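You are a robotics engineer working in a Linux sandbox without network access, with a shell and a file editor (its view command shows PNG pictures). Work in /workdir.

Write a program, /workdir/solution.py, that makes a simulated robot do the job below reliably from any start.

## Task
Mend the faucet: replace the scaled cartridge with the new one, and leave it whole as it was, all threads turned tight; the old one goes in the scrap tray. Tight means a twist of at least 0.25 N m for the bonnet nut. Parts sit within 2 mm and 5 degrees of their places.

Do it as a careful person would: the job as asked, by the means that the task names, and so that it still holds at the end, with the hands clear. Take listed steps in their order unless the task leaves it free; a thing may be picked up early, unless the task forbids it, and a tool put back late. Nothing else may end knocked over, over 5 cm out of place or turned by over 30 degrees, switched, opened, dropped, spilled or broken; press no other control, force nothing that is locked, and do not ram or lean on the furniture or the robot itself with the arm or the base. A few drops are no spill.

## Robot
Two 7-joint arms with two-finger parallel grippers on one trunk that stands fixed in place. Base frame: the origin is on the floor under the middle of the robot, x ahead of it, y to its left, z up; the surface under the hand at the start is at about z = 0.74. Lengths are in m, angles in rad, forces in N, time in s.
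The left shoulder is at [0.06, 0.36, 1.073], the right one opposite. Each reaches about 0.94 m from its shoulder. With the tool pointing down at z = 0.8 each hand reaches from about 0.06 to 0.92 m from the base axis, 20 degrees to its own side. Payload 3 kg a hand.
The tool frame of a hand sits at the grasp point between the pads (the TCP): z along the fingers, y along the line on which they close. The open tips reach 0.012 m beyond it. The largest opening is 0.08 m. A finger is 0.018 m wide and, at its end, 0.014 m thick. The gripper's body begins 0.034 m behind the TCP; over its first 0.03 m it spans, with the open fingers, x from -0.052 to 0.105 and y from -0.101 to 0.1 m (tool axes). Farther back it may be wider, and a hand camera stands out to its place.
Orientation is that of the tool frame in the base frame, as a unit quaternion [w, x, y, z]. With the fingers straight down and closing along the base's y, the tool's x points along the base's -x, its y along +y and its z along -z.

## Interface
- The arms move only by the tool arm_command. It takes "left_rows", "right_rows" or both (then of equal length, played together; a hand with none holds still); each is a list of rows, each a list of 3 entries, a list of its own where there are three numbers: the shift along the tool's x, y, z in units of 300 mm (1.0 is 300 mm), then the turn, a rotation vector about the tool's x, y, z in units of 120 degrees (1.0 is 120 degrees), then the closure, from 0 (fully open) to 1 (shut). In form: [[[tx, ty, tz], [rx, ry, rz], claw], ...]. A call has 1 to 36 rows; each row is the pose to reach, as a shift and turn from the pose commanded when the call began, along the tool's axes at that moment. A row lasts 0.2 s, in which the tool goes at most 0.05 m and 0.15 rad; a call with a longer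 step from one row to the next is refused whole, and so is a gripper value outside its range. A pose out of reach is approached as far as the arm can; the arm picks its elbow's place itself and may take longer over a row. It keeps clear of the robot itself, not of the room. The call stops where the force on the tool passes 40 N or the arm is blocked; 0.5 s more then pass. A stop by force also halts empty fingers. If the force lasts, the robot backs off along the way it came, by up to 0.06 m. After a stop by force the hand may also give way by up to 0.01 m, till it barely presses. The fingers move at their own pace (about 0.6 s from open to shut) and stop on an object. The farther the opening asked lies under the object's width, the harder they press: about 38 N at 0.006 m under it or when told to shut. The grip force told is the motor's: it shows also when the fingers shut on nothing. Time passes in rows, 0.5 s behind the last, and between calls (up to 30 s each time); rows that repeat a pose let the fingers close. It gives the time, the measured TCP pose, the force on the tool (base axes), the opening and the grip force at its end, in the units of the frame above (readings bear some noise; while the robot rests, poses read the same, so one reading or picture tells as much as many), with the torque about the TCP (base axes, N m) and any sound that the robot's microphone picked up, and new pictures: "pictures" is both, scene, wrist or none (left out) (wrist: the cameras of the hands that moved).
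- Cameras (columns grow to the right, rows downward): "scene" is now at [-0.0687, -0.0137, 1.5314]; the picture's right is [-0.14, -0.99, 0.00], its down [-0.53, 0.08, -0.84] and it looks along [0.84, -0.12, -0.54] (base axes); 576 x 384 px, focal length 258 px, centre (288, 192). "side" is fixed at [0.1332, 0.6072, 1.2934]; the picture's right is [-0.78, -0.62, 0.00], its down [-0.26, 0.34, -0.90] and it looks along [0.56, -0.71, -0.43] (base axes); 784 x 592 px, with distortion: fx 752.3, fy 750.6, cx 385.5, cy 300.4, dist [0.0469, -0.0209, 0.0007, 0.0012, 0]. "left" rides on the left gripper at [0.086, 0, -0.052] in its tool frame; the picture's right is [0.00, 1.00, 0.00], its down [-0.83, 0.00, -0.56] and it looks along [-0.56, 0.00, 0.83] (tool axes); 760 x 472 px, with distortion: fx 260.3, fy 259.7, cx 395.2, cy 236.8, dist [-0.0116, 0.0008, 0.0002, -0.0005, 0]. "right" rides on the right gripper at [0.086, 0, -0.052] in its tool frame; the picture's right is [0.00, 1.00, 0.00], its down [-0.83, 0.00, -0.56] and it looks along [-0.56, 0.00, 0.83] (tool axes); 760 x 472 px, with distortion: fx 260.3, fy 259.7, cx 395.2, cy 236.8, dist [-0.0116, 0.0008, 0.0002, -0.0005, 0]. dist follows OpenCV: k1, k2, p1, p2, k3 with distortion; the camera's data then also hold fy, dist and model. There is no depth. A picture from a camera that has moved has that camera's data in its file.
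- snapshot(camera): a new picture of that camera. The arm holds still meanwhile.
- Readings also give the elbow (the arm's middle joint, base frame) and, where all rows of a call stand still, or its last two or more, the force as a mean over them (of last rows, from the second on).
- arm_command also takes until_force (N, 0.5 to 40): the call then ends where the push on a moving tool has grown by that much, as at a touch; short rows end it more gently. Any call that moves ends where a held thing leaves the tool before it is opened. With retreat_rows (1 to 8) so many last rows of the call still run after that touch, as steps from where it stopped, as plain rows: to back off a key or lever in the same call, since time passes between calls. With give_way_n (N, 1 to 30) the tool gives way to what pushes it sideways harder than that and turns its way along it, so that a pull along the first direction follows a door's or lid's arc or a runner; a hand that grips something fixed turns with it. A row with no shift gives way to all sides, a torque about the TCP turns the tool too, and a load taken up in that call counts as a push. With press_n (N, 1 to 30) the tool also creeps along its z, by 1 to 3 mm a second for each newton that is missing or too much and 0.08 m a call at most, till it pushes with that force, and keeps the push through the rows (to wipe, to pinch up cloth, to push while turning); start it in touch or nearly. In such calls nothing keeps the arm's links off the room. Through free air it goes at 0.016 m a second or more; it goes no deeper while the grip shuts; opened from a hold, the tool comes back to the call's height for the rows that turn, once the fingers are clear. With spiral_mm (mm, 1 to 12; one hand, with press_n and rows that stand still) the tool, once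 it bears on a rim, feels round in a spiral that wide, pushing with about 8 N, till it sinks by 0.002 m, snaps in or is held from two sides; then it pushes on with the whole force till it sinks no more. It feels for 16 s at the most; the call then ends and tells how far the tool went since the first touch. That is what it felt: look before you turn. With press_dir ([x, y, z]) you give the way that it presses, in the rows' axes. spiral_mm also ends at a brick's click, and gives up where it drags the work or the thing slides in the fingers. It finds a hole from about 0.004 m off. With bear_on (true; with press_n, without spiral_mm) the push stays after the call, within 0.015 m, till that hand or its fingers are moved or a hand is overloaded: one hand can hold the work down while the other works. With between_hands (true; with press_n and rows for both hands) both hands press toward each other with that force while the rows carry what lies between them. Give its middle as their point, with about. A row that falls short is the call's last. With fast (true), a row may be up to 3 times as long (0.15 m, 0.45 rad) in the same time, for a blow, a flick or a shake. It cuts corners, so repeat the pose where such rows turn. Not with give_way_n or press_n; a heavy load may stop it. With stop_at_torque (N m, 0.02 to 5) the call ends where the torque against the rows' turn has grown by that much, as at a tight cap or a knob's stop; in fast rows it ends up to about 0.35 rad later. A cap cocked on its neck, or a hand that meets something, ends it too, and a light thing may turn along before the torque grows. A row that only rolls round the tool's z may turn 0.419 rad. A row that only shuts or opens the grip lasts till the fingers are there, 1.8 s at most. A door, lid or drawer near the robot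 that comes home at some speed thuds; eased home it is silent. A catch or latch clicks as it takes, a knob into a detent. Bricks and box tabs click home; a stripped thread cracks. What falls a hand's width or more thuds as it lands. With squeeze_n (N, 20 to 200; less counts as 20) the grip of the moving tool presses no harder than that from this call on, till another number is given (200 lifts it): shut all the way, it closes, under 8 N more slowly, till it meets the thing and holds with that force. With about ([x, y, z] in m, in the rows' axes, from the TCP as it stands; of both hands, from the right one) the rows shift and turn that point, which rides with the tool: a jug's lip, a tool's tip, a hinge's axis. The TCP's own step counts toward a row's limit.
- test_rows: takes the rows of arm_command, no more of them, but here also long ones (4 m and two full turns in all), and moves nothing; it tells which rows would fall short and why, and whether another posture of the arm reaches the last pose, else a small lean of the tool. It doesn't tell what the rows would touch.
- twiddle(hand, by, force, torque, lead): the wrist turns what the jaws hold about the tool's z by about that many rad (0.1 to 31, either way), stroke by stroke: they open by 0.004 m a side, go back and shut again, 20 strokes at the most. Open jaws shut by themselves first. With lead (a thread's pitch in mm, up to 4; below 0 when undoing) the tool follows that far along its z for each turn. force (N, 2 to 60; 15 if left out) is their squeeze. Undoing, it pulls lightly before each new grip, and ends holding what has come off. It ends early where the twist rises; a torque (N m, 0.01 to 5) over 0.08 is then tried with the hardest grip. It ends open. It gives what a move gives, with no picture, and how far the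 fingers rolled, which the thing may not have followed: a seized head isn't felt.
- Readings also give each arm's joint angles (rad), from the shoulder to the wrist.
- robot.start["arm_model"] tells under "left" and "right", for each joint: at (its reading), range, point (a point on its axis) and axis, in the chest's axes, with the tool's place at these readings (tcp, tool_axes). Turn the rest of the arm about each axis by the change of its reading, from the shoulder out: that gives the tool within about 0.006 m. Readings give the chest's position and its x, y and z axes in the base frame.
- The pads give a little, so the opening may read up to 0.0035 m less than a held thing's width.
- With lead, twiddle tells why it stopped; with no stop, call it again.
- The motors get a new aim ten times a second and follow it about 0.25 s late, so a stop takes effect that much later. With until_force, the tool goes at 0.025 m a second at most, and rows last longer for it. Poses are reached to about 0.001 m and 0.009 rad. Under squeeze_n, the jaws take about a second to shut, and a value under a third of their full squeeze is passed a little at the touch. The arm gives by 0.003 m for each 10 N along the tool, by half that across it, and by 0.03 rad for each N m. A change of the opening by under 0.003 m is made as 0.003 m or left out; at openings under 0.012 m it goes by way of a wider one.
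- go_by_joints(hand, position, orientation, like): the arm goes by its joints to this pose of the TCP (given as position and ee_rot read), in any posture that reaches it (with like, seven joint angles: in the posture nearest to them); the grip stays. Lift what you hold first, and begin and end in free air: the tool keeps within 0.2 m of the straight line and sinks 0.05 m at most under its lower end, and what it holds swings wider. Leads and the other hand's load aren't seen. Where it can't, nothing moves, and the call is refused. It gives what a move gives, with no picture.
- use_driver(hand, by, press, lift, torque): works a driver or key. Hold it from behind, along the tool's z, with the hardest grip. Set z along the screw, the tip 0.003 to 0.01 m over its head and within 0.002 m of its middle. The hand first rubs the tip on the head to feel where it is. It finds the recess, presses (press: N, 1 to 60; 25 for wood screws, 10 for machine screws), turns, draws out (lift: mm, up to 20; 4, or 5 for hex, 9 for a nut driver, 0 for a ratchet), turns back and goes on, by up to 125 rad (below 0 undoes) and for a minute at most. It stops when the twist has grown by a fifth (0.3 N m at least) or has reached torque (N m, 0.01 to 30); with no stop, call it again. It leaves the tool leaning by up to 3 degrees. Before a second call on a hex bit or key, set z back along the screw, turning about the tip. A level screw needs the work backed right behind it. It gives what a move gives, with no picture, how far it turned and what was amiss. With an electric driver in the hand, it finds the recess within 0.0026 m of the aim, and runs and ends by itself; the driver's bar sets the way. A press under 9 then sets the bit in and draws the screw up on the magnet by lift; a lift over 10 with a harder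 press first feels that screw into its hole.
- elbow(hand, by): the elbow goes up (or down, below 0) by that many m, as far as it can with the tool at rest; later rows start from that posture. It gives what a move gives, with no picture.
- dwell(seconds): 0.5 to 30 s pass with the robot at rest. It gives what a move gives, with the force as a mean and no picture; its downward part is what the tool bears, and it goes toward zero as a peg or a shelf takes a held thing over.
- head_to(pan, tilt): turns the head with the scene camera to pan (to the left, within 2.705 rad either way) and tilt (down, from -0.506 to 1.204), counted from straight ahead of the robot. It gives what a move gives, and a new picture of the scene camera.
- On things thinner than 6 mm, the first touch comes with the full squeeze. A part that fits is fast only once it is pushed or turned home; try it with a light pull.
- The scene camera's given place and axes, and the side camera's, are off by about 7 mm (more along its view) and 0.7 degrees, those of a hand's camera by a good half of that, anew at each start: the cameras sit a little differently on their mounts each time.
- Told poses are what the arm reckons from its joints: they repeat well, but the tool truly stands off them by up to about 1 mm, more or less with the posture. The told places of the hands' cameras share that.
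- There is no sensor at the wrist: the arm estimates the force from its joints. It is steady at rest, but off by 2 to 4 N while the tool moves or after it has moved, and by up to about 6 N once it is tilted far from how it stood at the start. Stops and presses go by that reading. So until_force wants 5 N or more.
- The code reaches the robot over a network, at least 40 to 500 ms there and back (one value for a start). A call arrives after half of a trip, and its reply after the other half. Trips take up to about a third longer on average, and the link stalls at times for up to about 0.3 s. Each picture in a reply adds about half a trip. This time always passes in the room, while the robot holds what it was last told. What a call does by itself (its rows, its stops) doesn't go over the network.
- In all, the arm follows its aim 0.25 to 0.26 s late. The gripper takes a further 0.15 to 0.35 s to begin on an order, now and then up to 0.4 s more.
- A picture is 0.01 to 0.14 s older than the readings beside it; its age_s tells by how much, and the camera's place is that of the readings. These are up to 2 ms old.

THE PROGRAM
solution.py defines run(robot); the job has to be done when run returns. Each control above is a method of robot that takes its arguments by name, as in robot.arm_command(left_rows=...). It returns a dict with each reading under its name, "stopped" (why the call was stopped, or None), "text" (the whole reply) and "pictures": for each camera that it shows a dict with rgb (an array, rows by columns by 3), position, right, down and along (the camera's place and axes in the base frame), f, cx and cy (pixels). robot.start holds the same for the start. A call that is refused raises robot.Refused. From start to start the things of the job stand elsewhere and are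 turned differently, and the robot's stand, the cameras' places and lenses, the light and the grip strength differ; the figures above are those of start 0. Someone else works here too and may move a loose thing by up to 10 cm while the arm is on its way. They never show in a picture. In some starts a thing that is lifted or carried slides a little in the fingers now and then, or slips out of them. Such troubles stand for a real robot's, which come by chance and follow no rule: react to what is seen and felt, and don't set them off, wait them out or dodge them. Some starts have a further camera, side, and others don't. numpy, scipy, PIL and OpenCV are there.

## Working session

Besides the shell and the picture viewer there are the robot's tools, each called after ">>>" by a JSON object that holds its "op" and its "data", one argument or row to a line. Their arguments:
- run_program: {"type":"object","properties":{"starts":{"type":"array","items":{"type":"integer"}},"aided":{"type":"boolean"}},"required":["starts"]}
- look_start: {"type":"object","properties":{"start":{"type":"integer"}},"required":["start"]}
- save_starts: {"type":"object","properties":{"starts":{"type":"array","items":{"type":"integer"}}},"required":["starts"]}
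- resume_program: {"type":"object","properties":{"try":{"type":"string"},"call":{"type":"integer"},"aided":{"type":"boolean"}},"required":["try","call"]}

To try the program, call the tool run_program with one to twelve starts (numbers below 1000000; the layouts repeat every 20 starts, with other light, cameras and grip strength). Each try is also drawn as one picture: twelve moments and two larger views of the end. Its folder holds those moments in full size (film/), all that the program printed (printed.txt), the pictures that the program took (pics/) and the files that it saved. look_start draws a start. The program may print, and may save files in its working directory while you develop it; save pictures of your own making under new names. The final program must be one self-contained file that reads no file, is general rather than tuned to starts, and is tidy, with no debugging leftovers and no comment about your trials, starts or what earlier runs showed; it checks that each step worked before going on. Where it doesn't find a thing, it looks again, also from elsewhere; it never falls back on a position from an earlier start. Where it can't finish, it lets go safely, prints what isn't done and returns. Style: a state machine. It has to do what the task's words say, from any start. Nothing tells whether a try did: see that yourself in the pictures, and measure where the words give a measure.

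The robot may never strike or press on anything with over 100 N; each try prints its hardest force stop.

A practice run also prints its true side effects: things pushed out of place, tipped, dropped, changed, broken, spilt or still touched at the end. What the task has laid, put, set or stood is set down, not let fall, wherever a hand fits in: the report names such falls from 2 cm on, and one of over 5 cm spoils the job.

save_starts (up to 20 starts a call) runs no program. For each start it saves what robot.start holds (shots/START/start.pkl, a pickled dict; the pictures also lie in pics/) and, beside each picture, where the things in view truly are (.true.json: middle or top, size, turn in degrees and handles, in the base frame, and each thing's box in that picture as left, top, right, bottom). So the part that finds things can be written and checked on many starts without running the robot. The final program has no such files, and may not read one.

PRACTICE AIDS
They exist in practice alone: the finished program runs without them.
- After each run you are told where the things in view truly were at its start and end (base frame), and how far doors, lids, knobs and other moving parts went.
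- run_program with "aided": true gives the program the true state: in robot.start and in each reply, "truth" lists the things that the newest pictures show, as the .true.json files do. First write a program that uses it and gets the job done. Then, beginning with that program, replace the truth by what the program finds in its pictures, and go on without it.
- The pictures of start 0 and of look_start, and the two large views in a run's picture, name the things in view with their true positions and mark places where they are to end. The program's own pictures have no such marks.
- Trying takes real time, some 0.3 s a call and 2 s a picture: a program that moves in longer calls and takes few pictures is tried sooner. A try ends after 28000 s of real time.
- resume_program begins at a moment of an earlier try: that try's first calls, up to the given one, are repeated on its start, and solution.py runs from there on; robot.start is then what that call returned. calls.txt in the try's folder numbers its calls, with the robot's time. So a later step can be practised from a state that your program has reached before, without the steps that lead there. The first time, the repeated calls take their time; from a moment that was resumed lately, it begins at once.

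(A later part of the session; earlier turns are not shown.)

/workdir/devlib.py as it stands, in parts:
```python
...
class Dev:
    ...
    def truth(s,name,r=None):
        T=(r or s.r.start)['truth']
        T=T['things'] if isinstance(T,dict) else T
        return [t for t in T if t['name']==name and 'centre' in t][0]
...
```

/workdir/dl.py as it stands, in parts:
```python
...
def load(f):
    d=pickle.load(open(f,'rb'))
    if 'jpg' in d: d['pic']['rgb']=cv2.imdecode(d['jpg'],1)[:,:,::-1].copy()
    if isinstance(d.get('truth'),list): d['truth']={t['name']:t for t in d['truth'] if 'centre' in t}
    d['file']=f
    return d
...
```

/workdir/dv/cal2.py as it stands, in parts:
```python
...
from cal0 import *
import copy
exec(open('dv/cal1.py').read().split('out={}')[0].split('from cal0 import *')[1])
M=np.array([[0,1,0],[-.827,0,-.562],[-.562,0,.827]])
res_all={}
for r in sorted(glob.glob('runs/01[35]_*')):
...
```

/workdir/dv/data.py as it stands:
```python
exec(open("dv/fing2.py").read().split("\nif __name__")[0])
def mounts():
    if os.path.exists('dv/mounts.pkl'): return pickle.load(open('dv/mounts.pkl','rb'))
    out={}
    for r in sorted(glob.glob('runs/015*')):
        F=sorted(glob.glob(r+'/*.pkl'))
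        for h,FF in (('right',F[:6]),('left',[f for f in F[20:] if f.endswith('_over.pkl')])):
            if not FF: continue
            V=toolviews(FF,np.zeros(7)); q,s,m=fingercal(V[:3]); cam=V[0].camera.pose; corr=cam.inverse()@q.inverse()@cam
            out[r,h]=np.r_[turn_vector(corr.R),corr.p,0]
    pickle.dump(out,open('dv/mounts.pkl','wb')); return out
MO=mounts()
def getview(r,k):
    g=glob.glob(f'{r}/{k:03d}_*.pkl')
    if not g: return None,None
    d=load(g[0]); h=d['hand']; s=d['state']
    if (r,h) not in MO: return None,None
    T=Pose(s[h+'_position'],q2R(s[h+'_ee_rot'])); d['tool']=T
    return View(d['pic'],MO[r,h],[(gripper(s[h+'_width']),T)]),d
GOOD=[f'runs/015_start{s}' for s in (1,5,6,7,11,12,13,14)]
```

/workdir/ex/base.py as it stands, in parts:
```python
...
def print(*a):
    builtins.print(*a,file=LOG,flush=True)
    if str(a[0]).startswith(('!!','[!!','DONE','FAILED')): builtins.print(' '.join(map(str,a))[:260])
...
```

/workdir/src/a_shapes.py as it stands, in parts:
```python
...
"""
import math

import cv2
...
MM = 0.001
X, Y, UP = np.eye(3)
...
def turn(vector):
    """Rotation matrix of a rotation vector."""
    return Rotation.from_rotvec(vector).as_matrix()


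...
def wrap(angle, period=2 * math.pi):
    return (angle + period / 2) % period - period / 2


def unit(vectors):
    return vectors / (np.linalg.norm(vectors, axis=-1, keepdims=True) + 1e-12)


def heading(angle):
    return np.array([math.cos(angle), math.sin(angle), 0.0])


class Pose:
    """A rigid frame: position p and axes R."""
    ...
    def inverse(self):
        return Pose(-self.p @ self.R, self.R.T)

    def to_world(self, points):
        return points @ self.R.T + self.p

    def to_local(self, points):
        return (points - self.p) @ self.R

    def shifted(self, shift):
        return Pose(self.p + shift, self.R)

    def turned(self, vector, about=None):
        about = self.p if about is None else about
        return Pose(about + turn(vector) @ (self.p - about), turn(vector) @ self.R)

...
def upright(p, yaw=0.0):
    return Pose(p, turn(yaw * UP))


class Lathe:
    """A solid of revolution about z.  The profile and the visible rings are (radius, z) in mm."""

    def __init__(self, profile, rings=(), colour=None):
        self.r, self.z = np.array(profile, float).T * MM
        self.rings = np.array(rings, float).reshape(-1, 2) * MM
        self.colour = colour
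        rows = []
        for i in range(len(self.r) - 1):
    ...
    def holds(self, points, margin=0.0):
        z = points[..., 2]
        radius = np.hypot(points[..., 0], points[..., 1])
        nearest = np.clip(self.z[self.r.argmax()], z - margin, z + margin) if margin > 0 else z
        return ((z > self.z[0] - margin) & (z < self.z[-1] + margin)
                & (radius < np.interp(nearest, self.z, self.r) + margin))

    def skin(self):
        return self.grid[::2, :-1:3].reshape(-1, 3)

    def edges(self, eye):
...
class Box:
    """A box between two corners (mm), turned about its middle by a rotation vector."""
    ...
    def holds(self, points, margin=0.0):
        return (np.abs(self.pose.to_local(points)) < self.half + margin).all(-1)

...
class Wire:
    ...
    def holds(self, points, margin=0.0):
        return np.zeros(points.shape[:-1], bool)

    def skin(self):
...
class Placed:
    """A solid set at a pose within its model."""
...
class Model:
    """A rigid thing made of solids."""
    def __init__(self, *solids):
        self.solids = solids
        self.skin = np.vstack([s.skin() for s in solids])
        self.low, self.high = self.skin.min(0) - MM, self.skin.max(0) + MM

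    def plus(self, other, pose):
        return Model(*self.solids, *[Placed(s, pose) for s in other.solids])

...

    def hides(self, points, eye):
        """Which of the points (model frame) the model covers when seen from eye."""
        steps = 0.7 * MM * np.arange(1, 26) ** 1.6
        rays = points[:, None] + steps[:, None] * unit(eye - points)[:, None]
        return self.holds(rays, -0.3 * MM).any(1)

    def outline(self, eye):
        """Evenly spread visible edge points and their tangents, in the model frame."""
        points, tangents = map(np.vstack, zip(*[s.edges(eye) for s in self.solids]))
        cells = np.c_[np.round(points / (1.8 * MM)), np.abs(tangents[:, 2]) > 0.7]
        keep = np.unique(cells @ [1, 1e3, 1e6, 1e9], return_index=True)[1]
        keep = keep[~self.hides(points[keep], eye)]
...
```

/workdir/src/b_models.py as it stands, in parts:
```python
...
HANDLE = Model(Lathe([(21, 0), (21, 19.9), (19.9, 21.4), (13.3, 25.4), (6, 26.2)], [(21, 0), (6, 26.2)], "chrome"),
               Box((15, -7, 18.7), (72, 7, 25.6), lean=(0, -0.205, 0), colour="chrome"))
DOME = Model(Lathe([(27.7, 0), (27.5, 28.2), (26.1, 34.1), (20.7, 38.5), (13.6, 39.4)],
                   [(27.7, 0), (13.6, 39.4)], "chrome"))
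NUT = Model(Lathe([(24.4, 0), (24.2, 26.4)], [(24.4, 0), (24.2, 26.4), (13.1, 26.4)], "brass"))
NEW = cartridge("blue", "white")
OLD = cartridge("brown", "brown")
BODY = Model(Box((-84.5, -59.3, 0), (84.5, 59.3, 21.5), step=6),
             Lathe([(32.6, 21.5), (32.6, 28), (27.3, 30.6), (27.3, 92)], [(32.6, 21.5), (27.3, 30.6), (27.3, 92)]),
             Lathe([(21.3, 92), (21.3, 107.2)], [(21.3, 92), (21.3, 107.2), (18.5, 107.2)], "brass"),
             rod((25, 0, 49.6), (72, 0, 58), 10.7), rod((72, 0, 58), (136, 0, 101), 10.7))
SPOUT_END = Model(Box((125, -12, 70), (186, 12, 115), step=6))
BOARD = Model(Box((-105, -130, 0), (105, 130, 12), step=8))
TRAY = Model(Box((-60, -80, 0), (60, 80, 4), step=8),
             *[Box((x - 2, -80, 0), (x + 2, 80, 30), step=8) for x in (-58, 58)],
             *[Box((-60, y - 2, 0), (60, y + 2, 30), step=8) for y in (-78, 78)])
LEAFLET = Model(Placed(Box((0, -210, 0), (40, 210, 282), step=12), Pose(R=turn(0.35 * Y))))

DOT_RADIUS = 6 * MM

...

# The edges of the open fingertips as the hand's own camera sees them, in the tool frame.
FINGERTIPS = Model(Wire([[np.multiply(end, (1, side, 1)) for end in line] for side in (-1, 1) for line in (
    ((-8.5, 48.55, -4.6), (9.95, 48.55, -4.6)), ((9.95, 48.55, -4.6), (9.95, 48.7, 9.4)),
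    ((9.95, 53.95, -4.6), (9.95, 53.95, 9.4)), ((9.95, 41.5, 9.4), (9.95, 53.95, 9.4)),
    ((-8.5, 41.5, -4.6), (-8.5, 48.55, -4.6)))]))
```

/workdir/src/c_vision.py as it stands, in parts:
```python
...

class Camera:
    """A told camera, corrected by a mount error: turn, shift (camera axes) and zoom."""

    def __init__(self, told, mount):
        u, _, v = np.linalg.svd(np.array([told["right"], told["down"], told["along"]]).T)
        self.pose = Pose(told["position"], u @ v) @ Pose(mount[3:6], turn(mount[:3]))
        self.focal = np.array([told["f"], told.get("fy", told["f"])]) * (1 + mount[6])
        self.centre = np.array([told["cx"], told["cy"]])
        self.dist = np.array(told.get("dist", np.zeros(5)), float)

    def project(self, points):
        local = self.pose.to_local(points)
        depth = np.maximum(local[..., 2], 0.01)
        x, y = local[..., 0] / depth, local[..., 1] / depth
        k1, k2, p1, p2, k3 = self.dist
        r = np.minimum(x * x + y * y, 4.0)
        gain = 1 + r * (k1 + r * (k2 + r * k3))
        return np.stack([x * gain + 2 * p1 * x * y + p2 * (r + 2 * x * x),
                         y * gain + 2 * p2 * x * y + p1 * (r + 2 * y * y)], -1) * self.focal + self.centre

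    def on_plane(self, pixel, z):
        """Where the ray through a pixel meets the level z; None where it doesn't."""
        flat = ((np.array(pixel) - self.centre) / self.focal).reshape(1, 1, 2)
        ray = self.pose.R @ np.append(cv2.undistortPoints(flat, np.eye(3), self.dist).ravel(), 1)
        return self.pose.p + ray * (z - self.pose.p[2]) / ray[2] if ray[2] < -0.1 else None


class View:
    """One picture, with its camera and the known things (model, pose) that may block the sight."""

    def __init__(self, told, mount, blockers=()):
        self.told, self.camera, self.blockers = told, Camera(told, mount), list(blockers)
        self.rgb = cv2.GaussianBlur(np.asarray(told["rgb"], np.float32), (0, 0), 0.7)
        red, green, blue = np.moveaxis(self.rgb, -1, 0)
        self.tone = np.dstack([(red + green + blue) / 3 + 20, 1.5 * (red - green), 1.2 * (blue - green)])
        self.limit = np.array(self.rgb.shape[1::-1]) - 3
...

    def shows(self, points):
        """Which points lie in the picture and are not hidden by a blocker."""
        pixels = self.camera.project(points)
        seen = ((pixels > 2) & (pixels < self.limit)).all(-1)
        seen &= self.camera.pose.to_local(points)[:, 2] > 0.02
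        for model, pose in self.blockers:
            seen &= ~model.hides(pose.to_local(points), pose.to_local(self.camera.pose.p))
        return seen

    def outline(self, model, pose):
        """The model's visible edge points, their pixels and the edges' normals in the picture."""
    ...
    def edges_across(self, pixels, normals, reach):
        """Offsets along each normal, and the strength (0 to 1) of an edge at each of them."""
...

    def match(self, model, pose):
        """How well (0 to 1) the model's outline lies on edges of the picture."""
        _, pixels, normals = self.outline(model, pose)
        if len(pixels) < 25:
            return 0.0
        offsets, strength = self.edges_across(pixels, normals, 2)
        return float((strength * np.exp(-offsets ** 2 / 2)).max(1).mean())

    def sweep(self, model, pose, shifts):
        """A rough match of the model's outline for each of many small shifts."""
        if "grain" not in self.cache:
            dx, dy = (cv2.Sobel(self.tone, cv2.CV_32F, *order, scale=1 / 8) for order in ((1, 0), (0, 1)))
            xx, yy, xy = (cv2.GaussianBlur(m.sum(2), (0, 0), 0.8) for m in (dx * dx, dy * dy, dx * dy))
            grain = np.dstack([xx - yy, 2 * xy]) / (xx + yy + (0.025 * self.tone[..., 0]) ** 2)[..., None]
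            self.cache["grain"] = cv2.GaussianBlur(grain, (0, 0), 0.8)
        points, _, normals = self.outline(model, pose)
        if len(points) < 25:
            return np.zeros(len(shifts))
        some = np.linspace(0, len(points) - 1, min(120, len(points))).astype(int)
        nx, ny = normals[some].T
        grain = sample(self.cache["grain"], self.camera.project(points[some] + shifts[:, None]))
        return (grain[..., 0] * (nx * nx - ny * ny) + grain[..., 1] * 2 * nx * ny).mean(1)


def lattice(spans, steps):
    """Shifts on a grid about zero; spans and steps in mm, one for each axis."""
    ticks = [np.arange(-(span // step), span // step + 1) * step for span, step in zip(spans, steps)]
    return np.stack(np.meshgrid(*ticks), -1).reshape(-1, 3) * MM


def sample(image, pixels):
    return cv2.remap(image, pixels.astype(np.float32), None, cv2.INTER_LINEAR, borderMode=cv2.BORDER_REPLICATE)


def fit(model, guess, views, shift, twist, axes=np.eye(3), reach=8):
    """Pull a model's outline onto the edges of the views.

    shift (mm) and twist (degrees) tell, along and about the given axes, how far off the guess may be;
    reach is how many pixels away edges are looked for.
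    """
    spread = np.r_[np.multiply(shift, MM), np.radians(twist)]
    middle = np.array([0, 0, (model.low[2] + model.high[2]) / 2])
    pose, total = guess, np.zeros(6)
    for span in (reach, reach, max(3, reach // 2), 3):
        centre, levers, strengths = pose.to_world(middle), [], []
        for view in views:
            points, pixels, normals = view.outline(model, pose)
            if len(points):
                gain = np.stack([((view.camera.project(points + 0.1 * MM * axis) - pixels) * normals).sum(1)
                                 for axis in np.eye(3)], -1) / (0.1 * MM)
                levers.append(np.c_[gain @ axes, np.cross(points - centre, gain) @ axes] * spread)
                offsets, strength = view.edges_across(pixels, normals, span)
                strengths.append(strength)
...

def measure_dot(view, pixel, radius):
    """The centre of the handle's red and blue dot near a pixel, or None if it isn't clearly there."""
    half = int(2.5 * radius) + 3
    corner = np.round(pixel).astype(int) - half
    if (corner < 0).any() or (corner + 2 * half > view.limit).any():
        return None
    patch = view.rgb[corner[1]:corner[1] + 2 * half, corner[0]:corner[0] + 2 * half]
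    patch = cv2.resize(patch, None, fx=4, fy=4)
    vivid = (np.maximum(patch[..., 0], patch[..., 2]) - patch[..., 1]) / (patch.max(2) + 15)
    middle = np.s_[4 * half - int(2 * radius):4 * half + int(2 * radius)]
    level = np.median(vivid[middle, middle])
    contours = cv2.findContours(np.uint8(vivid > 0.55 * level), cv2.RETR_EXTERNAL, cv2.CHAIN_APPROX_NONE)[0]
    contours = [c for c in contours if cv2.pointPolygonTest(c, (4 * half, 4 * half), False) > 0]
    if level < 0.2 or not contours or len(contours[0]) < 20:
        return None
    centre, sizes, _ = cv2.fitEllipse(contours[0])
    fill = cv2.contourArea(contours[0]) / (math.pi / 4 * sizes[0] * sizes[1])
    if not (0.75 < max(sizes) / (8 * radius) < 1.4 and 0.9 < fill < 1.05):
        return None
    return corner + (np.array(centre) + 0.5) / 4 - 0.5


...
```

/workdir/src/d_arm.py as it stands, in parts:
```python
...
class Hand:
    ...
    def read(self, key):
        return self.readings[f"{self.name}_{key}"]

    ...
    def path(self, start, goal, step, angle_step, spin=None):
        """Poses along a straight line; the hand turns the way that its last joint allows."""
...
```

```bash
cd /workdir
git init -q 2>/dev/null; git mv -k src/d_arm.py src/e_arm.py 2>/dev/null; [ -f src/d_arm.py ] && mv src/d_arm.py src/e_arm.py
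python3 - <<'E'
s=open('src/a_shapes.py').read()
s=s.replace('''class Lathe:''','''def crossing(points, eye, low, high):
    """Between which shares of its way each line from a point to the eye runs within a box."""
    way = eye - points + 1e-12
    a, b = (low - points) / way, (high - points) / way
    return np.maximum(np.minimum(a, b).max(1), 0), np.minimum(np.maximum(a, b).min(1), 1)


class Lathe:''')
s=s.replace('''    def skin(self):
        return self.grid[::2, :-1:3].reshape(-1, 3)
''','''    def hides(self, points, eye):
        corner = self.r.max() * (X + Y)
        enter, leave = crossing(points, eye, self.z[0] * UP - corner, self.z[-1] * UP + corner)
        shares = enter[:, None] + (leave - enter)[:, None] * np.linspace(0.03, 0.97, 14)
        rays = points[:, None] + shares[..., None] * (eye - points)[:, None]
        return (leave > enter) & self.holds(rays, -0.2 * MM).any(1)

    def skin(self):
        cap = [self.grid[end, :-1:4] * [share, share, 1] for end in (0, -1) for share in (0.6, 0.8)]
        return np.vstack([self.grid[::2, :-1:3].reshape(-1, 3), *cap])
''')
s=s.replace('''    def skin(self):
        ticks =''','''    def hides(self, points, eye):
        half = self.half - 0.2 * MM
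        enter, leave = crossing(self.pose.to_local(points), self.pose.to_local(eye), -half, half)
        return leave > enter

    def skin(self):
        ticks =''')
s=s.replace('''        return np.zeros(points.shape[:-1], bool)
''','''        return np.zeros(len(points), bool)

    def hides(self, points, eye):
        return np.zeros(len(points), bool)
''')
s=s.replace('''    def skin(self):
        return self.pose.to_world(self.solid.skin())''','''    def hides(self, points, eye):
        return self.solid.hides(self.pose.to_local(points), self.pose.to_local(eye))

    def skin(self):
        return self.pose.to_world(self.solid.skin())''')
s=s.replace('''        steps = 0.7 * MM * np.arange(1, 26) ** 1.6
        rays = points[:, None] + steps[:, None] * unit(eye - points)[:, None]
        return self.holds(rays, -0.3 * MM).any(1)''','''        enter, leave = crossing(points, eye, self.low, self.high)
        hidden = leave > enter
        if hidden.any():
            some = points[hidden]
            hidden[hidden] = np.any([s.hides(some, eye) for s in self.solids], axis=0)
        return hidden''')
s=s.replace('''        self.skin = np.vstack([s.skin() for s in solids])
        self.low, self.high = self.skin.min(0) - MM, self.skin.max(0) + MM
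''','''        self.skins = [s.skin() for s in solids]
        self.skin = np.vstack(self.skins)
        self.low, self.high = self.skin.min(0) - MM, self.skin.max(0) + MM
        self.middle = UP * (self.low + self.high) / 2
''')
s=s.replace("import math\n","import copy\nimport functools\nimport math\n")
open('src/a_shapes.py','w').write(s)

s=open('src/b_models.py').read()
a=s.index('DOT_RADIUS'); b=s.index('# The edges of the open')
s=s[:a]+'''
@functools.lru_cache(maxsize=None)
def gripper(width_mm):
    """The fingers and the hand's body in the tool frame."""
    fingers = []
    for side in (-1, 1):
        for x, near, far, top, bottom in ((9, 0, 14, -5, 12), (10, 8, 25, -16, -5), (11, 14, 36, -34, -16)):
            low, high = sorted(side * (width_mm / 2 + y) for y in (near, far))
            fingers.append(Box((-x, low, top), (x, high, bottom), step=3))
    return Model(*fingers, Box((-32, -101, -100), (32, 101, -34), step=6),
                 Box((-52, -60, -230), (52, 60, -44), step=8))


CAMERA_BODY = Model(Box((50, -22, -110), (105, 22, -56), step=6))

'''+s[b:]
open('src/b_models.py','w').write(s)

s=open('src/c_vision.py').read()
s=s[:s.index('def measure_dot')].rstrip()+'\n'
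s=s.replace('''    middle = np.array([0, 0, (model.low[2] + model.high[2]) / 2])
''','').replace('pose.to_world(middle)','pose.to_world(model.middle)')
a=s.index('class Camera'); b=s.index('    def project')
s=s[:a]+'''def told_pose(picture):
    u, _, v = np.linalg.svd(np.array([picture["right"], picture["down"], picture["along"]]).T)
    return Pose(picture["position"], u @ v)


class Camera:
    """The lens of a picture, at a pose."""

    def __init__(self, picture, pose):
        self.pose = pose
        self.focal = np.array([picture["f"], picture.get("fy", picture["f"])])
        self.centre = np.array([picture["cx"], picture["cy"]])
        self.dist = np.array(picture.get("dist", np.zeros(5)), float)

'''+s[b:]
a=s.index('class View'); b=s.index('    def shows')
s=s[:a]+'''# What each colour is, in terms of red over green, blue over green and brightness.
COLOURS = {
    "table": lambda r, b, light: (r < 1.03) & (b < 0.98) & (light > 25),
    "wood": lambda r, b, light: (r > 1.0) & (r < 1.35) & (b > 0.5) & (b < 0.8) & (light > 0.9 * np.median(light)),
    "red": lambda r, b, light: (r > 1.55) & (b > 0.72),
    "blue": lambda r, b, light: (b > 1.22) & (b > 1.3 * r),
    "brown": lambda r, b, light: (r > 1.17) & (b > 0.36) & (b < 0.85),
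    "brass": lambda r, b, light: (r > 1.0) & (b < 0.48),
    "white": lambda r, b, light: (abs(r - 1.03) < 0.15) & (b > 0.8) & (b < 1.2) & (light > 0.8 * np.median(light)),
    "chrome": lambda r, b, light: (r > 0.7) & (r < 1.35) & (b > 0.52) & (b < 1.2),
    "shine": lambda r, b, light: (abs(r - 1.08) < 0.15) & (b > 0.8) & (b < 1.15) & (light > 1.3 * np.median(light)),
}


class View:
    """One picture, with its camera and the known things (model, pose) that may block the sight."""

    def __init__(self, picture, camera_pose, blockers=()):
        self.camera, self.blockers = Camera(picture, camera_pose), list(blockers)
        self.rgb = cv2.GaussianBlur(np.asarray(picture["rgb"], np.float32), (0, 0), 0.7)
        red, green, blue = np.moveaxis(self.rgb, -1, 0)
        self.tone = np.dstack([(red + green + blue) / 3 + 20, 1.5 * (red - green), 1.2 * (blue - green)])
        self.limit = np.array(self.rgb.shape[1::-1]) - 3
        self.cache = {}

    def among(self, things):
        """The same view with further blockers."""
        other = copy.copy(self)
        other.blockers = self.blockers + list(things)
        return other

    def mask(self, colour):
        if colour not in self.cache:
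            red, green, blue = np.moveaxis(self.rgb + 8, -1, 0)
            self.cache[colour] = np.uint8(COLOURS[colour](red / green, blue / green, green))
        return self.cache[colour]

    def blobs(self, colour, z, least, most, gap=3):
        """Patches of a colour whose area, taken to lie at the level z, is within bounds: (middle, rim)."""
        mask = cv2.morphologyEx(self.mask(colour), cv2.MORPH_OPEN, np.ones((2, 2), np.uint8))
        mask = cv2.morphologyEx(mask, cv2.MORPH_CLOSE, np.ones((gap, gap), np.uint8))
        found = []
        for contour in cv2.findContours(mask, cv2.RETR_LIST, cv2.CHAIN_APPROX_NONE)[0]:
            rim = self.camera.on_plane(contour[:, 0], z) if cv2.contourArea(contour, True) < -6 else None
            if rim is not None and least < cv2.contourArea(np.float32(rim[:, :2])) < most:
                found.append((rim.mean(0), rim))
        return found

    def share_of(self, colour, points):
        """Which share of the points that show has a colour; None if hardly any shows."""
        pixels = np.round(self.camera.project(points[self.shows(points)])).astype(int)
        return float(self.mask(colour)[pixels[:, 1], pixels[:, 0]].mean()) if len(pixels) > 4 else None

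    def colour_match(self, model, pose):
        """How well (0 to 1) the model's solids show their colours."""
        eye, shares = pose.to_local(self.camera.pose.p), []
        for solid, skin in zip(model.solids, model.skins):
            if solid.colour:
                skin = skin[~model.hides(skin, eye)]
                inward = skin + 0.15 * (skin.mean(0) - skin) if len(skin) else skin
                shares.append((self.share_of(solid.colour, pose.to_world(inward)), len(skin)))
        shares = [(share, count) for share, count in shares if share is not None]
        return float(np.average([s for s, _ in shares], weights=[c for _, c in shares])) if shares else 0.0

'''+s[b:]
a=s.index('    def on_plane'); b=s.index('# What each colour')
s=s[:a]+'''    def on_plane(self, pixels, z):
        """Where the rays through the pixels meet the level z; None unless they all do."""
        flat = ((pixels - self.centre) / self.focal).reshape(-1, 1, 2)
        rays = np.c_[cv2.undistortPoints(flat, np.eye(3), self.dist)[:, 0], np.ones(len(flat))] @ self.pose.R.T
        return self.pose.p + rays * (z - self.pose.p[2]) / rays[:, 2:] if rays[:, 2].max() < -0.05 else None


'''+s[b:]
a=s.index('    def match'); b=s.index('    def sweep')
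s=s[:a]+'''    def support(self, model, pose):
        """For each visible point of the model's outline, how well (0 to 1) it lies on an edge."""
        _, pixels, normals = self.outline(model, pose)
        if len(pixels) < 25:
            return np.zeros(1)
        offsets, strength = self.edges_across(pixels, normals, 2)
        return (strength * np.exp(-offsets ** 2 / 2)).max(1)

    def match(self, model, pose):
        return float(self.support(model, pose).mean())

'''+s[b:]
s+='''

def seek(model, guesses, view, shifts, keep=3, **freedom):
    """Try each guess at each shift, fit the likeliest few and give the best: (match, pose)."""
    rough = []
    for guess in guesses:
        scores = view.sweep(model, guess, shifts)
        rough.append((scores.max(), guess.shifted(shifts[scores.argmax()])))
    rough.sort(key=lambda entry: -entry[0])
    poses = [fit(model, pose, [view], reach=5, **freedom) for _, pose in rough[:keep]]
    return max(((view.match(model, pose), pose) for pose in poses), key=lambda entry: entry[0])


def calibrate(picture, told):
    """The true place of a hand's camera in the tool frame, from the open fingertips: (match, pose)."""
    ray = unit(-told.p)
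    axes = np.c_[Y, np.cross(ray, Y), ray]
    match, pose = seek(FINGERTIPS, [Pose()], View(picture, told), lattice((10, 12, 26), (0.8, 0.8, 2)) @ axes.T,
                       shift=(2, 2, 3), twist=(0.3, 0.3, 0.3), axes=axes)
    return match, pose.inverse() @ told
'''
open('src/c_vision.py','w').write(s)
E
cat > src/d_scene.py <<'E'


# ---------------------------------------------------------------------------------------------
# What is known of the bench
# ---------------------------------------------------------------------------------------------

TABLE_GUESS = 0.74
SURE = 0.42           # an outline that matches at least this well is taken to be the thing


class Part:
    """A part of the faucet.  Its seat is its pose in the faucet's frame."""

    def __init__(self, name, model, colour, seat, grip_height, width, is_round=False):
        self.name, self.model, self.colour, self.seat = name, model, colour, seat
        self.grip_height, self.width, self.is_round = grip_height, width, is_round
        self.is_cartridge = colour in ("blue", "brown")
        self.seated, self.pose = True, None

    def rests(self):
        """The ways in which the part may lie or stand on a level top, with its middle over the origin."""
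        eighths = np.arange(8) * math.pi / 4
        ways = [turn(a * UP) for a in (eighths[:1] if self.is_round else np.arange(24) * math.pi / 12)]
        tilts = (math.pi / 2, 1.15) if self.is_cartridge else (math.pi / 2, math.pi) if self.is_round else ()
        for tilt in tilts:
            ways += [turn(a * UP) @ turn(tilt * Y) for a in np.arange(1 if tilt > 3 else 24) * math.pi / 12]
        poses = [Pose(-way @ self.model.middle, way) for way in ways]
        return [pose.shifted(-UP * pose.to_world(self.model.solids[0].skin())[:, 2].min()) for pose in poses]


class Scene:
    """Where the faucet, its parts and the things around it are."""

    def __init__(self):
        socket = upright(0.085 * UP, math.pi / 2)
        self.old = Part("scaled cartridge", OLD, "brown", socket, 0.060, 0.009)
        self.new = Part("new cartridge", NEW, "blue", socket, 0.060, 0.009)
        self.nut = Part("bonnet nut", NUT, "brass", upright(0.096 * UP), 0.024, 0.048, True)
        self.dome = Part("trim dome", DOME, "shine", upright(0.092 * UP), 0.028, 0.055, True)
        self.handle = Part("handle", HANDLE, "shine", upright(0.135 * UP), 0.013, 0.041)
        self.parts = [self.old, self.new, self.nut, self.dome, self.handle]
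        self.new.seated = False
        self.faucet = self.tray = self.board = self.leaflet = None

    @property
    def table(self):
        return TABLE_GUESS if self.faucet is None else self.faucet.p[2]

    def assembly(self):
        """The faucet with the parts that now sit on it."""
        model = BODY
        for part in self.parts:
            if part.seated:
                model = model.plus(part.model, part.seat)
        return model

    def things(self, *but):
        """All that is known to stand on the table, as (model, pose)."""
        known = [(BODY, self.faucet), (SPOUT_END, self.faucet), (TRAY, self.tray), (BOARD, self.board),
                 (LEAFLET, self.leaflet)] + [(part.model, part.pose) for part in self.parts if part not in but]
        return [(model, pose) for model, pose in known if pose is not None]

    def occupied(self, points, margin, *but):
        return np.any([model.holds(pose.to_local(points), margin) for model, pose in self.things(*but)], axis=0)

    def set_faucet(self, pose):
        """A slight lean of the fitted model is the camera's; what counts is the axis at the top."""
        top = 0.125 * UP
        self.faucet = upright(pose.to_world(top) - top, pose.yaw)
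        for part in self.parts:
            if part.seated:
                part.pose = self.faucet @ part.seat

    def track_faucet(self, view, height_spread=0.3):
        """Bring the faucet's pose up to date from a view; False if it isn't seen near its last place."""
        model = self.assembly()
        view = view.among((p.model, p.pose) for p in self.parts if not p.seated and p.pose is not None)
        freedom = dict(shift=(3, 3, height_spread), twist=(0.3, 0.3, 3))
        pose = fit(model, self.faucet, [view], **freedom)
        match = view.match(model, pose)
        if match < SURE:
            guesses = [self.faucet.turned(a * UP) for a in (-0.15, 0, 0.15)]
            match, pose = seek(model, guesses, view, lattice((30, 30, 0), (1.5, 1.5, 1)), **freedom)
        if match >= SURE:
            self.set_faucet(pose)
        return match >= SURE

    def find_faucet(self, view):
        """Look for the faucet wherever something shines."""
        model, spots = self.assembly(), []
        for middle, _ in view.blobs("shine", self.table + 0.11, 1e-5, 4e-3):
            if on_bench(middle) and all(np.linalg.norm(middle - spot) > 0.04 for spot in spots):
                spots.append(middle)
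        column = Model(*[s for s in model.solids if not isinstance(s, Box)][:2],
                       *[Placed(p.model.solids[0], p.seat) for p in self.parts if p.seated])
        shifts = lattice((48, 48, 0), (2, 2, 1))
        rough = []
        for spot in spots:
            guess = upright([spot[0], spot[1], self.table])
            scores = view.sweep(column, guess, shifts)
            rough.append((scores.max(), guess.p + shifts[scores.argmax()]))
        found = [seek(model, [upright(p, a) for a in np.arange(48) * math.pi / 24], view, lattice((6, 6, 0), (2, 2, 1)),
                      keep=2, shift=(4, 4, 5), twist=(0.3, 0.3, 5))
                 for _, p in sorted(rough, key=lambda entry: -entry[0])[:3]]
        match, pose = max(found, key=lambda entry: entry[0], default=(0, None))
        if match >= SURE:
            self.set_faucet(pose)
        return match >= SURE

    def find_flat(self, view, model, colour, z):
        """The pose of the tray or the board, from its patch of colour."""
        size = model.high[:2] - model.low[:2]
        for _, rim in view.blobs(colour, self.table + z, 0.6 * size.prod(), 1.7 * size.prod(), gap=7):
            centre, sides, angle = cv2.minAreaRect(np.float32(rim[:, :2]))
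            if on_bench(centre) and (np.abs(np.sort(sides) - size) < 0.045).all():
                yaw = math.radians(angle + (90 if sides[0] > sides[1] else 0))
                guesses = [upright([*centre, self.table], yaw + a) for a in (-0.08, 0, 0.08)]
                match, pose = seek(model, guesses, view.among([(BODY, self.faucet)]), lattice((24, 24, 0), (2, 2, 1)),
                                   keep=2, shift=(6, 6, 0.3), twist=(0.1, 0.1, 4))
                return pose if match > 0.3 else guesses[1]
        return None

    def find_leaflet(self, view):
        """The leaflet leans back from the line where its white meets the table."""
        bright = cv2.morphologyEx(view.mask("white") & view.mask("shine"), cv2.MORPH_OPEN, np.ones((3, 3), np.uint8))
        x, y = np.meshgrid(np.arange(0.55, 1.15, 0.004), np.arange(-0.75, 0.55, 0.01))
        floor = np.stack([x, y, 0 * x + self.table], -1)
        pixels = view.camera.project(floor)
        seen = view.among(self.things()[:2]).shows(floor.reshape(-1, 3)).reshape(x.shape)
        white, green = (sample(np.float32(mask), pixels) * seen for mask in (bright, view.mask("table") & ~bright))
        foot = floor[:, 3:-2][(green[:, :-5] > 0.5) & (green[:, 2:-3] > 0.5) & (white[:, 4:-1] + white[:, 5:] > 1.5)]
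        best = np.zeros(0, int), 0.0
        for yaw in np.arange(-0.7, 0.7, 0.02):
            depth = foot @ heading(yaw)
            for line in np.abs(depth - depth[:, None]) < 0.004:
                if line.sum() > len(best[0]):
                    best = np.flatnonzero(line), yaw
        if len(best[0]) < 15:
            return None
        guess = upright(np.median(foot[best[0]], axis=0), best[1])
        return seek(LEAFLET, [guess], view, lattice((6, 150, 0), (3, 2, 1)) @ guess.R.T,
                    shift=(5, 10, 0.3), twist=(0.1, 0.1, 2))[1]

    def survey(self, view):
        """Note the things that only stand by, as far as the view shows them."""
        self.tray = self.find_flat(view, TRAY, "red", 0.025) or self.tray
        self.board = self.find_flat(view, BOARD, "wood", 0.012) or self.board
        self.leaflet = self.find_leaflet(view) or self.leaflet

    def rating(self, part, view, pose):
        """How well a part at a pose explains the view, by outline and colour."""
        return view.match(part.model, pose) * min(1.0, 0.3 + view.colour_match(part.model, pose))

    def best_roll(self, part, views, pose, count=24):
        """Turn a cartridge about its axis till its rib and square stem fit the views."""
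        def evidence(rolled):
            rib = Model(*part.model.solids[2:])
            total = 0.0
            for view in views:
                behind = view.among([(Model(*part.model.solids[:2]), rolled)])
                total += (behind.support(rib, rolled) - 0.3).sum()
                if part is self.new:
                    skin = rolled.to_world(rib.skins[1] * [1, 0.6, 1])
                    total -= 20 * (behind.share_of("blue", skin) or 0.0)
            return total
        return max((pose @ upright((0, 0, 0), a) for a in np.arange(count) * 2 * math.pi / count), key=evidence)

    def track_part(self, part, views):
        """Refine the pose of a loose part in the views; False if the last view doesn't show it there."""
        views = [view.among(self.things(part)) for view in views]
        level = part.pose.tilt < 0.1
        lean = 0.5 if level else 6
        freedom = dict(shift=(4, 4, 4), twist=(lean, lean, 8))
        pose = seek(part.model, [part.pose], views[-1], lattice((8, 8, 12), (1, 1, 3)), **freedom)[1]
        if part.is_cartridge:
            pose = self.best_roll(part, views, pose)
        pose = fit(part.model, pose, views, reach=4, **freedom)
        if self.rating(part, views[-1], pose) < SURE:
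            return False
        part.pose = upright(pose.to_world(part.model.middle) - part.model.middle, pose.yaw) if level else pose
        return True

    def candidates(self, part, view):
        """Poses that a loose part may have in the view, the likeliest first: (rating, pose)."""
        view, spots, found = view.among(self.things(part)), [], []
        least = 1e-5 if part.colour == "shine" else 1.5e-4
        for middle, _ in view.blobs(part.colour, self.table + 0.025, least, 8e-3):
            free = on_bench(middle) and view.shows(middle[None] + 0.01 * UP)[0]
            if free and all(np.linalg.norm(middle - spot) > 0.02 for spot in spots):
                spots.append(middle)
        rests, shifts = part.rests(), lattice((24, 24, 0), (2, 2, 1))
        for spot in spots:
            guesses = [rest.shifted([spot[0], spot[1], self.table + 0.008]) for rest in rests]
            found.append(seek(part.model, guesses, view, shifts, keep=4, shift=(8, 8, 8), twist=(5, 5, 10))[1])
        found = [(self.rating(part, view, pose), pose) for pose in found]
        return sorted((entry for entry in found if entry[0] > 0.8 * SURE), key=lambda entry: -entry[0])


def on_bench(point):
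    return 0.25 < point[0] < 1.0 and abs(point[1]) < 0.62
E
cat > dv/lib.py <<'E'
import sys; sys.path.insert(0,'/workdir')
from dl import *
import os,time,json
for f in sorted(glob.glob('/workdir/src/[a-d]_*.py')): exec(compile(open(f).read(),f,'exec'))
np.set_printoptions(precision=2,suppress=True,linewidth=170)
def q2R(q): return Rotation.from_quat([q[1],q[2],q[3],q[0]]).as_matrix()
TN={'faucet handle':'handle','trim dome':'dome','bonnet nut':'nut','new cartridge':'new','scaled cartridge':'old'}
def true_pose(t):
    c=np.array(t['centre']); a=math.radians(t['yaw']); n=t['name']; c[2]=t['foot_top_z'][0]
    if 'handle' in n: a+=math.pi; c-=0.0265*heading(a)
    if 'old faucet' in n: a+=math.pi; c-=0.0495*heading(a)
    if 'cartridge' in n: a-=math.pi/2; c-=0.0013*heading(a)
    return upright(c,a)
def draw(v,items,sc=4,pad=12,flip=True,box=None):
    rgb=v.rgb; U=[v.outline(m,pose)[1] for m,pose in items]
    A=np.vstack(U+[np.zeros((0,2))]) 
    if len(A)<3: box=(0,0,760,472)
    else: x0,y0=np.maximum(A.min(0)-pad,0).astype(int); x1,y1=np.minimum(A.max(0)+pad,[rgb.shape[1],rgb.shape[0]]).astype(int)
    if box: x0,y0,x1,y1=box
    if sc>20: sc=sc/max(x1-x0,y1-y0)
    im=cv2.resize((255*(rgb[y0:y1,x0:x1]/255)**0.7).astype(np.uint8),None,fx=sc,fy=sc,interpolation=cv2.INTER_CUBIC)
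    for u,c in zip(U,[(255,0,255),(0,255,255),(255,0,0),(0,255,0),(255,255,0)]*4):
        for p in (u-[x0,y0]+.5)*sc-.5: cv2.circle(im,(int(round(p[0])),int(round(p[1]))),1 if sc>1.5 else 0,c,-1)
    return im[::-1,::-1] if flip else im
def tool_of(s,h): return Pose(s[h+'_position'],q2R(s[h+'_ee_rot']))
def startview(n,h='right'):
    s=pickle.load(open(f'shots/{n}/start.pkl','rb')); pic=s['pictures'][h]; T=tool_of(s,h)
    m,M=calibrate(pic,T.inverse()@told_pose(pic)); truth={}
    for f in glob.glob(f'shots/{n}/pics/*.true.json'):
        truth.update({t['name']:t for t in json.load(open(f))['things'] if 'centre' in t})
    return View(pic,T@M,[(gripper(80),T)]),truth,m
E
cat > dv/s1.py <<'E'
exec(open('dv/lib.py').read())
ims=[]
for n in range(int(sys.argv[1]),20,2):
    t0=time.time(); v,T,m=startview(n); S=Scene(); ok=S.find_faucet(v); t1=time.time()
    line=f'{n} cal {m:.2f} '
    if not ok: print(line,'NO FAUCET'); continue
    line+=f"F {1000*(S.faucet.p-[*T['trim dome']['centre'][:2],.74])} {math.degrees(S.faucet.yaw):.0f} m{v.match(S.assembly(),S.faucet):.2f}"
    S.survey(v)
    for k,p in(('scrap tray',S.tray),('faucet parts board',S.board)):
        line+=f' {k[-5:]} '+(str((1000*(p.p-T[k]['centre'])[:2]).round(0))+f"{math.degrees(wrap(p.yaw-math.radians(T[k]['yaw']),math.pi)):.0f}" if p and k in T else str(p and 'ok'))
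    line+=f' leaf {S.leaflet and (S.leaflet.p[:2],round(math.degrees(S.leaflet.yaw)))}'; t2=time.time()
    C=S.candidates(S.new,v); t=T['new cartridge']
    line+=' new '+' '.join(f"{r:.2f} {(1000*(p.to_world(NEW.middle)-t['centre'])).round(0)} tilt {math.degrees(p.tilt):.0f}" for r,p in C[:2])
    print(line,f't {t1-t0:.1f} {t2-t1:.1f} {time.time()-t2:.1f}',flush=True)
E
export OMP_NUM_THREADS=1; python3 dv/s1.py 0 > /tmp/a.txt 2>&1 & python3 dv/s1.py 1 >/tmp/b.txt 2>&1; wait; cat /tmp/a.txt /tmp/b.txt
```

```text
0 cal 0.78 F [-0.2  -0.08 -2.07] 91 m0.62  tray [-0. -1.]-1 board None leaf (array([ 0.83, -0.27]), -2) new 0.62 [ 3. -1. -6.] tilt 1 t 2.9 0.1 0.5
2 cal 0.81 F [ 1.37  2.22 -0.73] 90 m0.62  tray ok board ok leaf None new 0.58 [ 3.  3. -4.] tilt 1 t 3.0 0.1 0.5
4 cal 0.76 F [-0.92 -3.16 -3.47] 91 m0.66  tray ok board ok leaf (array([ 0.93, -0.22]), 2) new 0.49 [  9.  -2. -10.] tilt 2 t 2.9 0.1 0.5
6 cal 0.83 F [ 1.29 -0.76 -1.84] 90 m0.67  tray None board [-2. -2.]-1 leaf (array([ 0.87, -0.24]), -1) new 0.62 [-1. -2. -3.] tilt 2 t 2.6 0.1 0.5
8 cal 0.83 F [ 3.79  1.53 -1.55] 91 m0.60  tray [5. 4.]-0 board ok leaf (array([ 0.87, -0.31]), 3) new 0.57 [ 6.  0. -5.] tilt 2 t 2.9 0.1 0.4
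10 cal 0.77 F [-0.79  4.17 -2.02] 91 m0.61  tray [-3.  7.]-0 board [-0.  3.]-0 leaf (array([ 0.82, -0.27]), -3) new  t 2.8 0.1 0.0
12 cal 0.85 F [-0.01  0.4  -3.67] 90 m0.60  tray [2. 1.]-1 board [-1. -1.]-0 leaf (array([ 0.94, -0.29]), 0) new 0.55 [ 4.  0. -9.] tilt 1 t 2.9 0.1 0.5
14 cal 0.82 F [-0.76 -1.21 -2.  ] 90 m0.62  tray [ 1. -3.]-1 board [-2. -1.]0 leaf (array([ 0.83, -0.25]), -1) new 0.59 [ 3. -2. -6.] tilt 2 t 2.9 0.2 0.5
16 cal 0.75 F [ 3.5   1.23 -4.02] 92 m0.51  tray ok board [ 1. -1.]-0 leaf (array([ 0.83, -0.14]), 1) new  t 2.9 0.1 0.0
18 cal 0.80 F [ 1.69  0.03 -2.71] 90 m0.68  tray [ 2. -0.]-0 board [ 2. -1.]-0 leaf (array([ 0.87, -0.29]), 1) new 0.61 [-9. -0.  7.] tilt 69 t 3.0 0.1 0.5
1 cal 0.80 F [ 4.5   0.5  -4.38] 90 m0.68  tray [5. 1.]0 board [ 3. -2.]-0 leaf (array([ 0.88, -0.33]), -6) new 0.58 [ 1. -0. -2.] tilt 1 t 3.0 0.1 0.4
3 cal 0.82 F [-1.36  1.34 -2.1 ] 91 m0.60  tray [-3.  3.]-1 board [-0.  0.]0 leaf (array([ 0.83, -0.25]), 1) new 0.54 [-3.  0.  3.] tilt 92 t 3.0 0.1 0.5
5 cal 0.71 F [-1.4  -1.3  -3.06] 90 m0.69  tray ok board [-3. -3.]0 leaf (array([ 0.92, -0.27]), 1) new 0.72 [ 2.  1. -7.] tilt 1 t 2.8 0.1 0.4
7 cal 0.78 F [ 3.76 -0.23 -2.67] 91 m0.67  tray [ 2. -1.]0 board [ 4. -2.]-0 leaf (array([ 0.83, -0.23]), 0) new 0.61 [ 7. -3. -6.] tilt 1 t 2.8 0.1 0.4
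9 cal 0.76 F [-0.65 -2.16 -1.56] 90 m0.67  tray ok board ok leaf (array([ 0.91, -0.25]), -3) new 0.64 [ 3. -2. -6.] tilt 1 t 3.0 0.1 0.4
11 cal 0.78 F [ 0.84 -1.89 -3.38] 90 m0.60  tray [ 1. -3.]-1 board ok leaf (array([ 0.86, -0.17]), -1) new 0.53 [-0.  1. -6.] tilt 1 t 3.0 0.1 0.5
13 cal 0.88 F [ 0.92 -1.25 -2.57] 91 m0.62  tray [-0. -2.]-0 board [ 0. -3.]-0 leaf (array([ 0.81, -0.3 ]), 3) new 0.55 [ 7. -5. -9.] tilt 1 t 3.0 0.1 0.5
15 cal 0.76 F [ 2.13  1.48 -2.67] 91 m0.58  tray [3. 1.]0 board [ 5. -2.]0 leaf (array([ 0.93, -0.2 ]), -3) new 0.55 [ 6. -1. -6.] tilt 1 t 2.9 0.2 0.5
17 cal 0.77 F [ 1.16  1.51 -1.95] 90 m0.66  tray None board [1. 0.]0 leaf (array([ 0.83, -0.17]), -2) new 0.61 [ 3.  2. -6.] tilt 2 t 2.7 0.1 0.5
19 cal 0.87 F [ 2.83  1.38 -5.13] 92 m0.57  tray ok board ok leaf (array([ 0.92, -0.25]), -6) new 0.51 [ 3.  1. -8.] tilt 1 t 3.0 0.1 0.5
```

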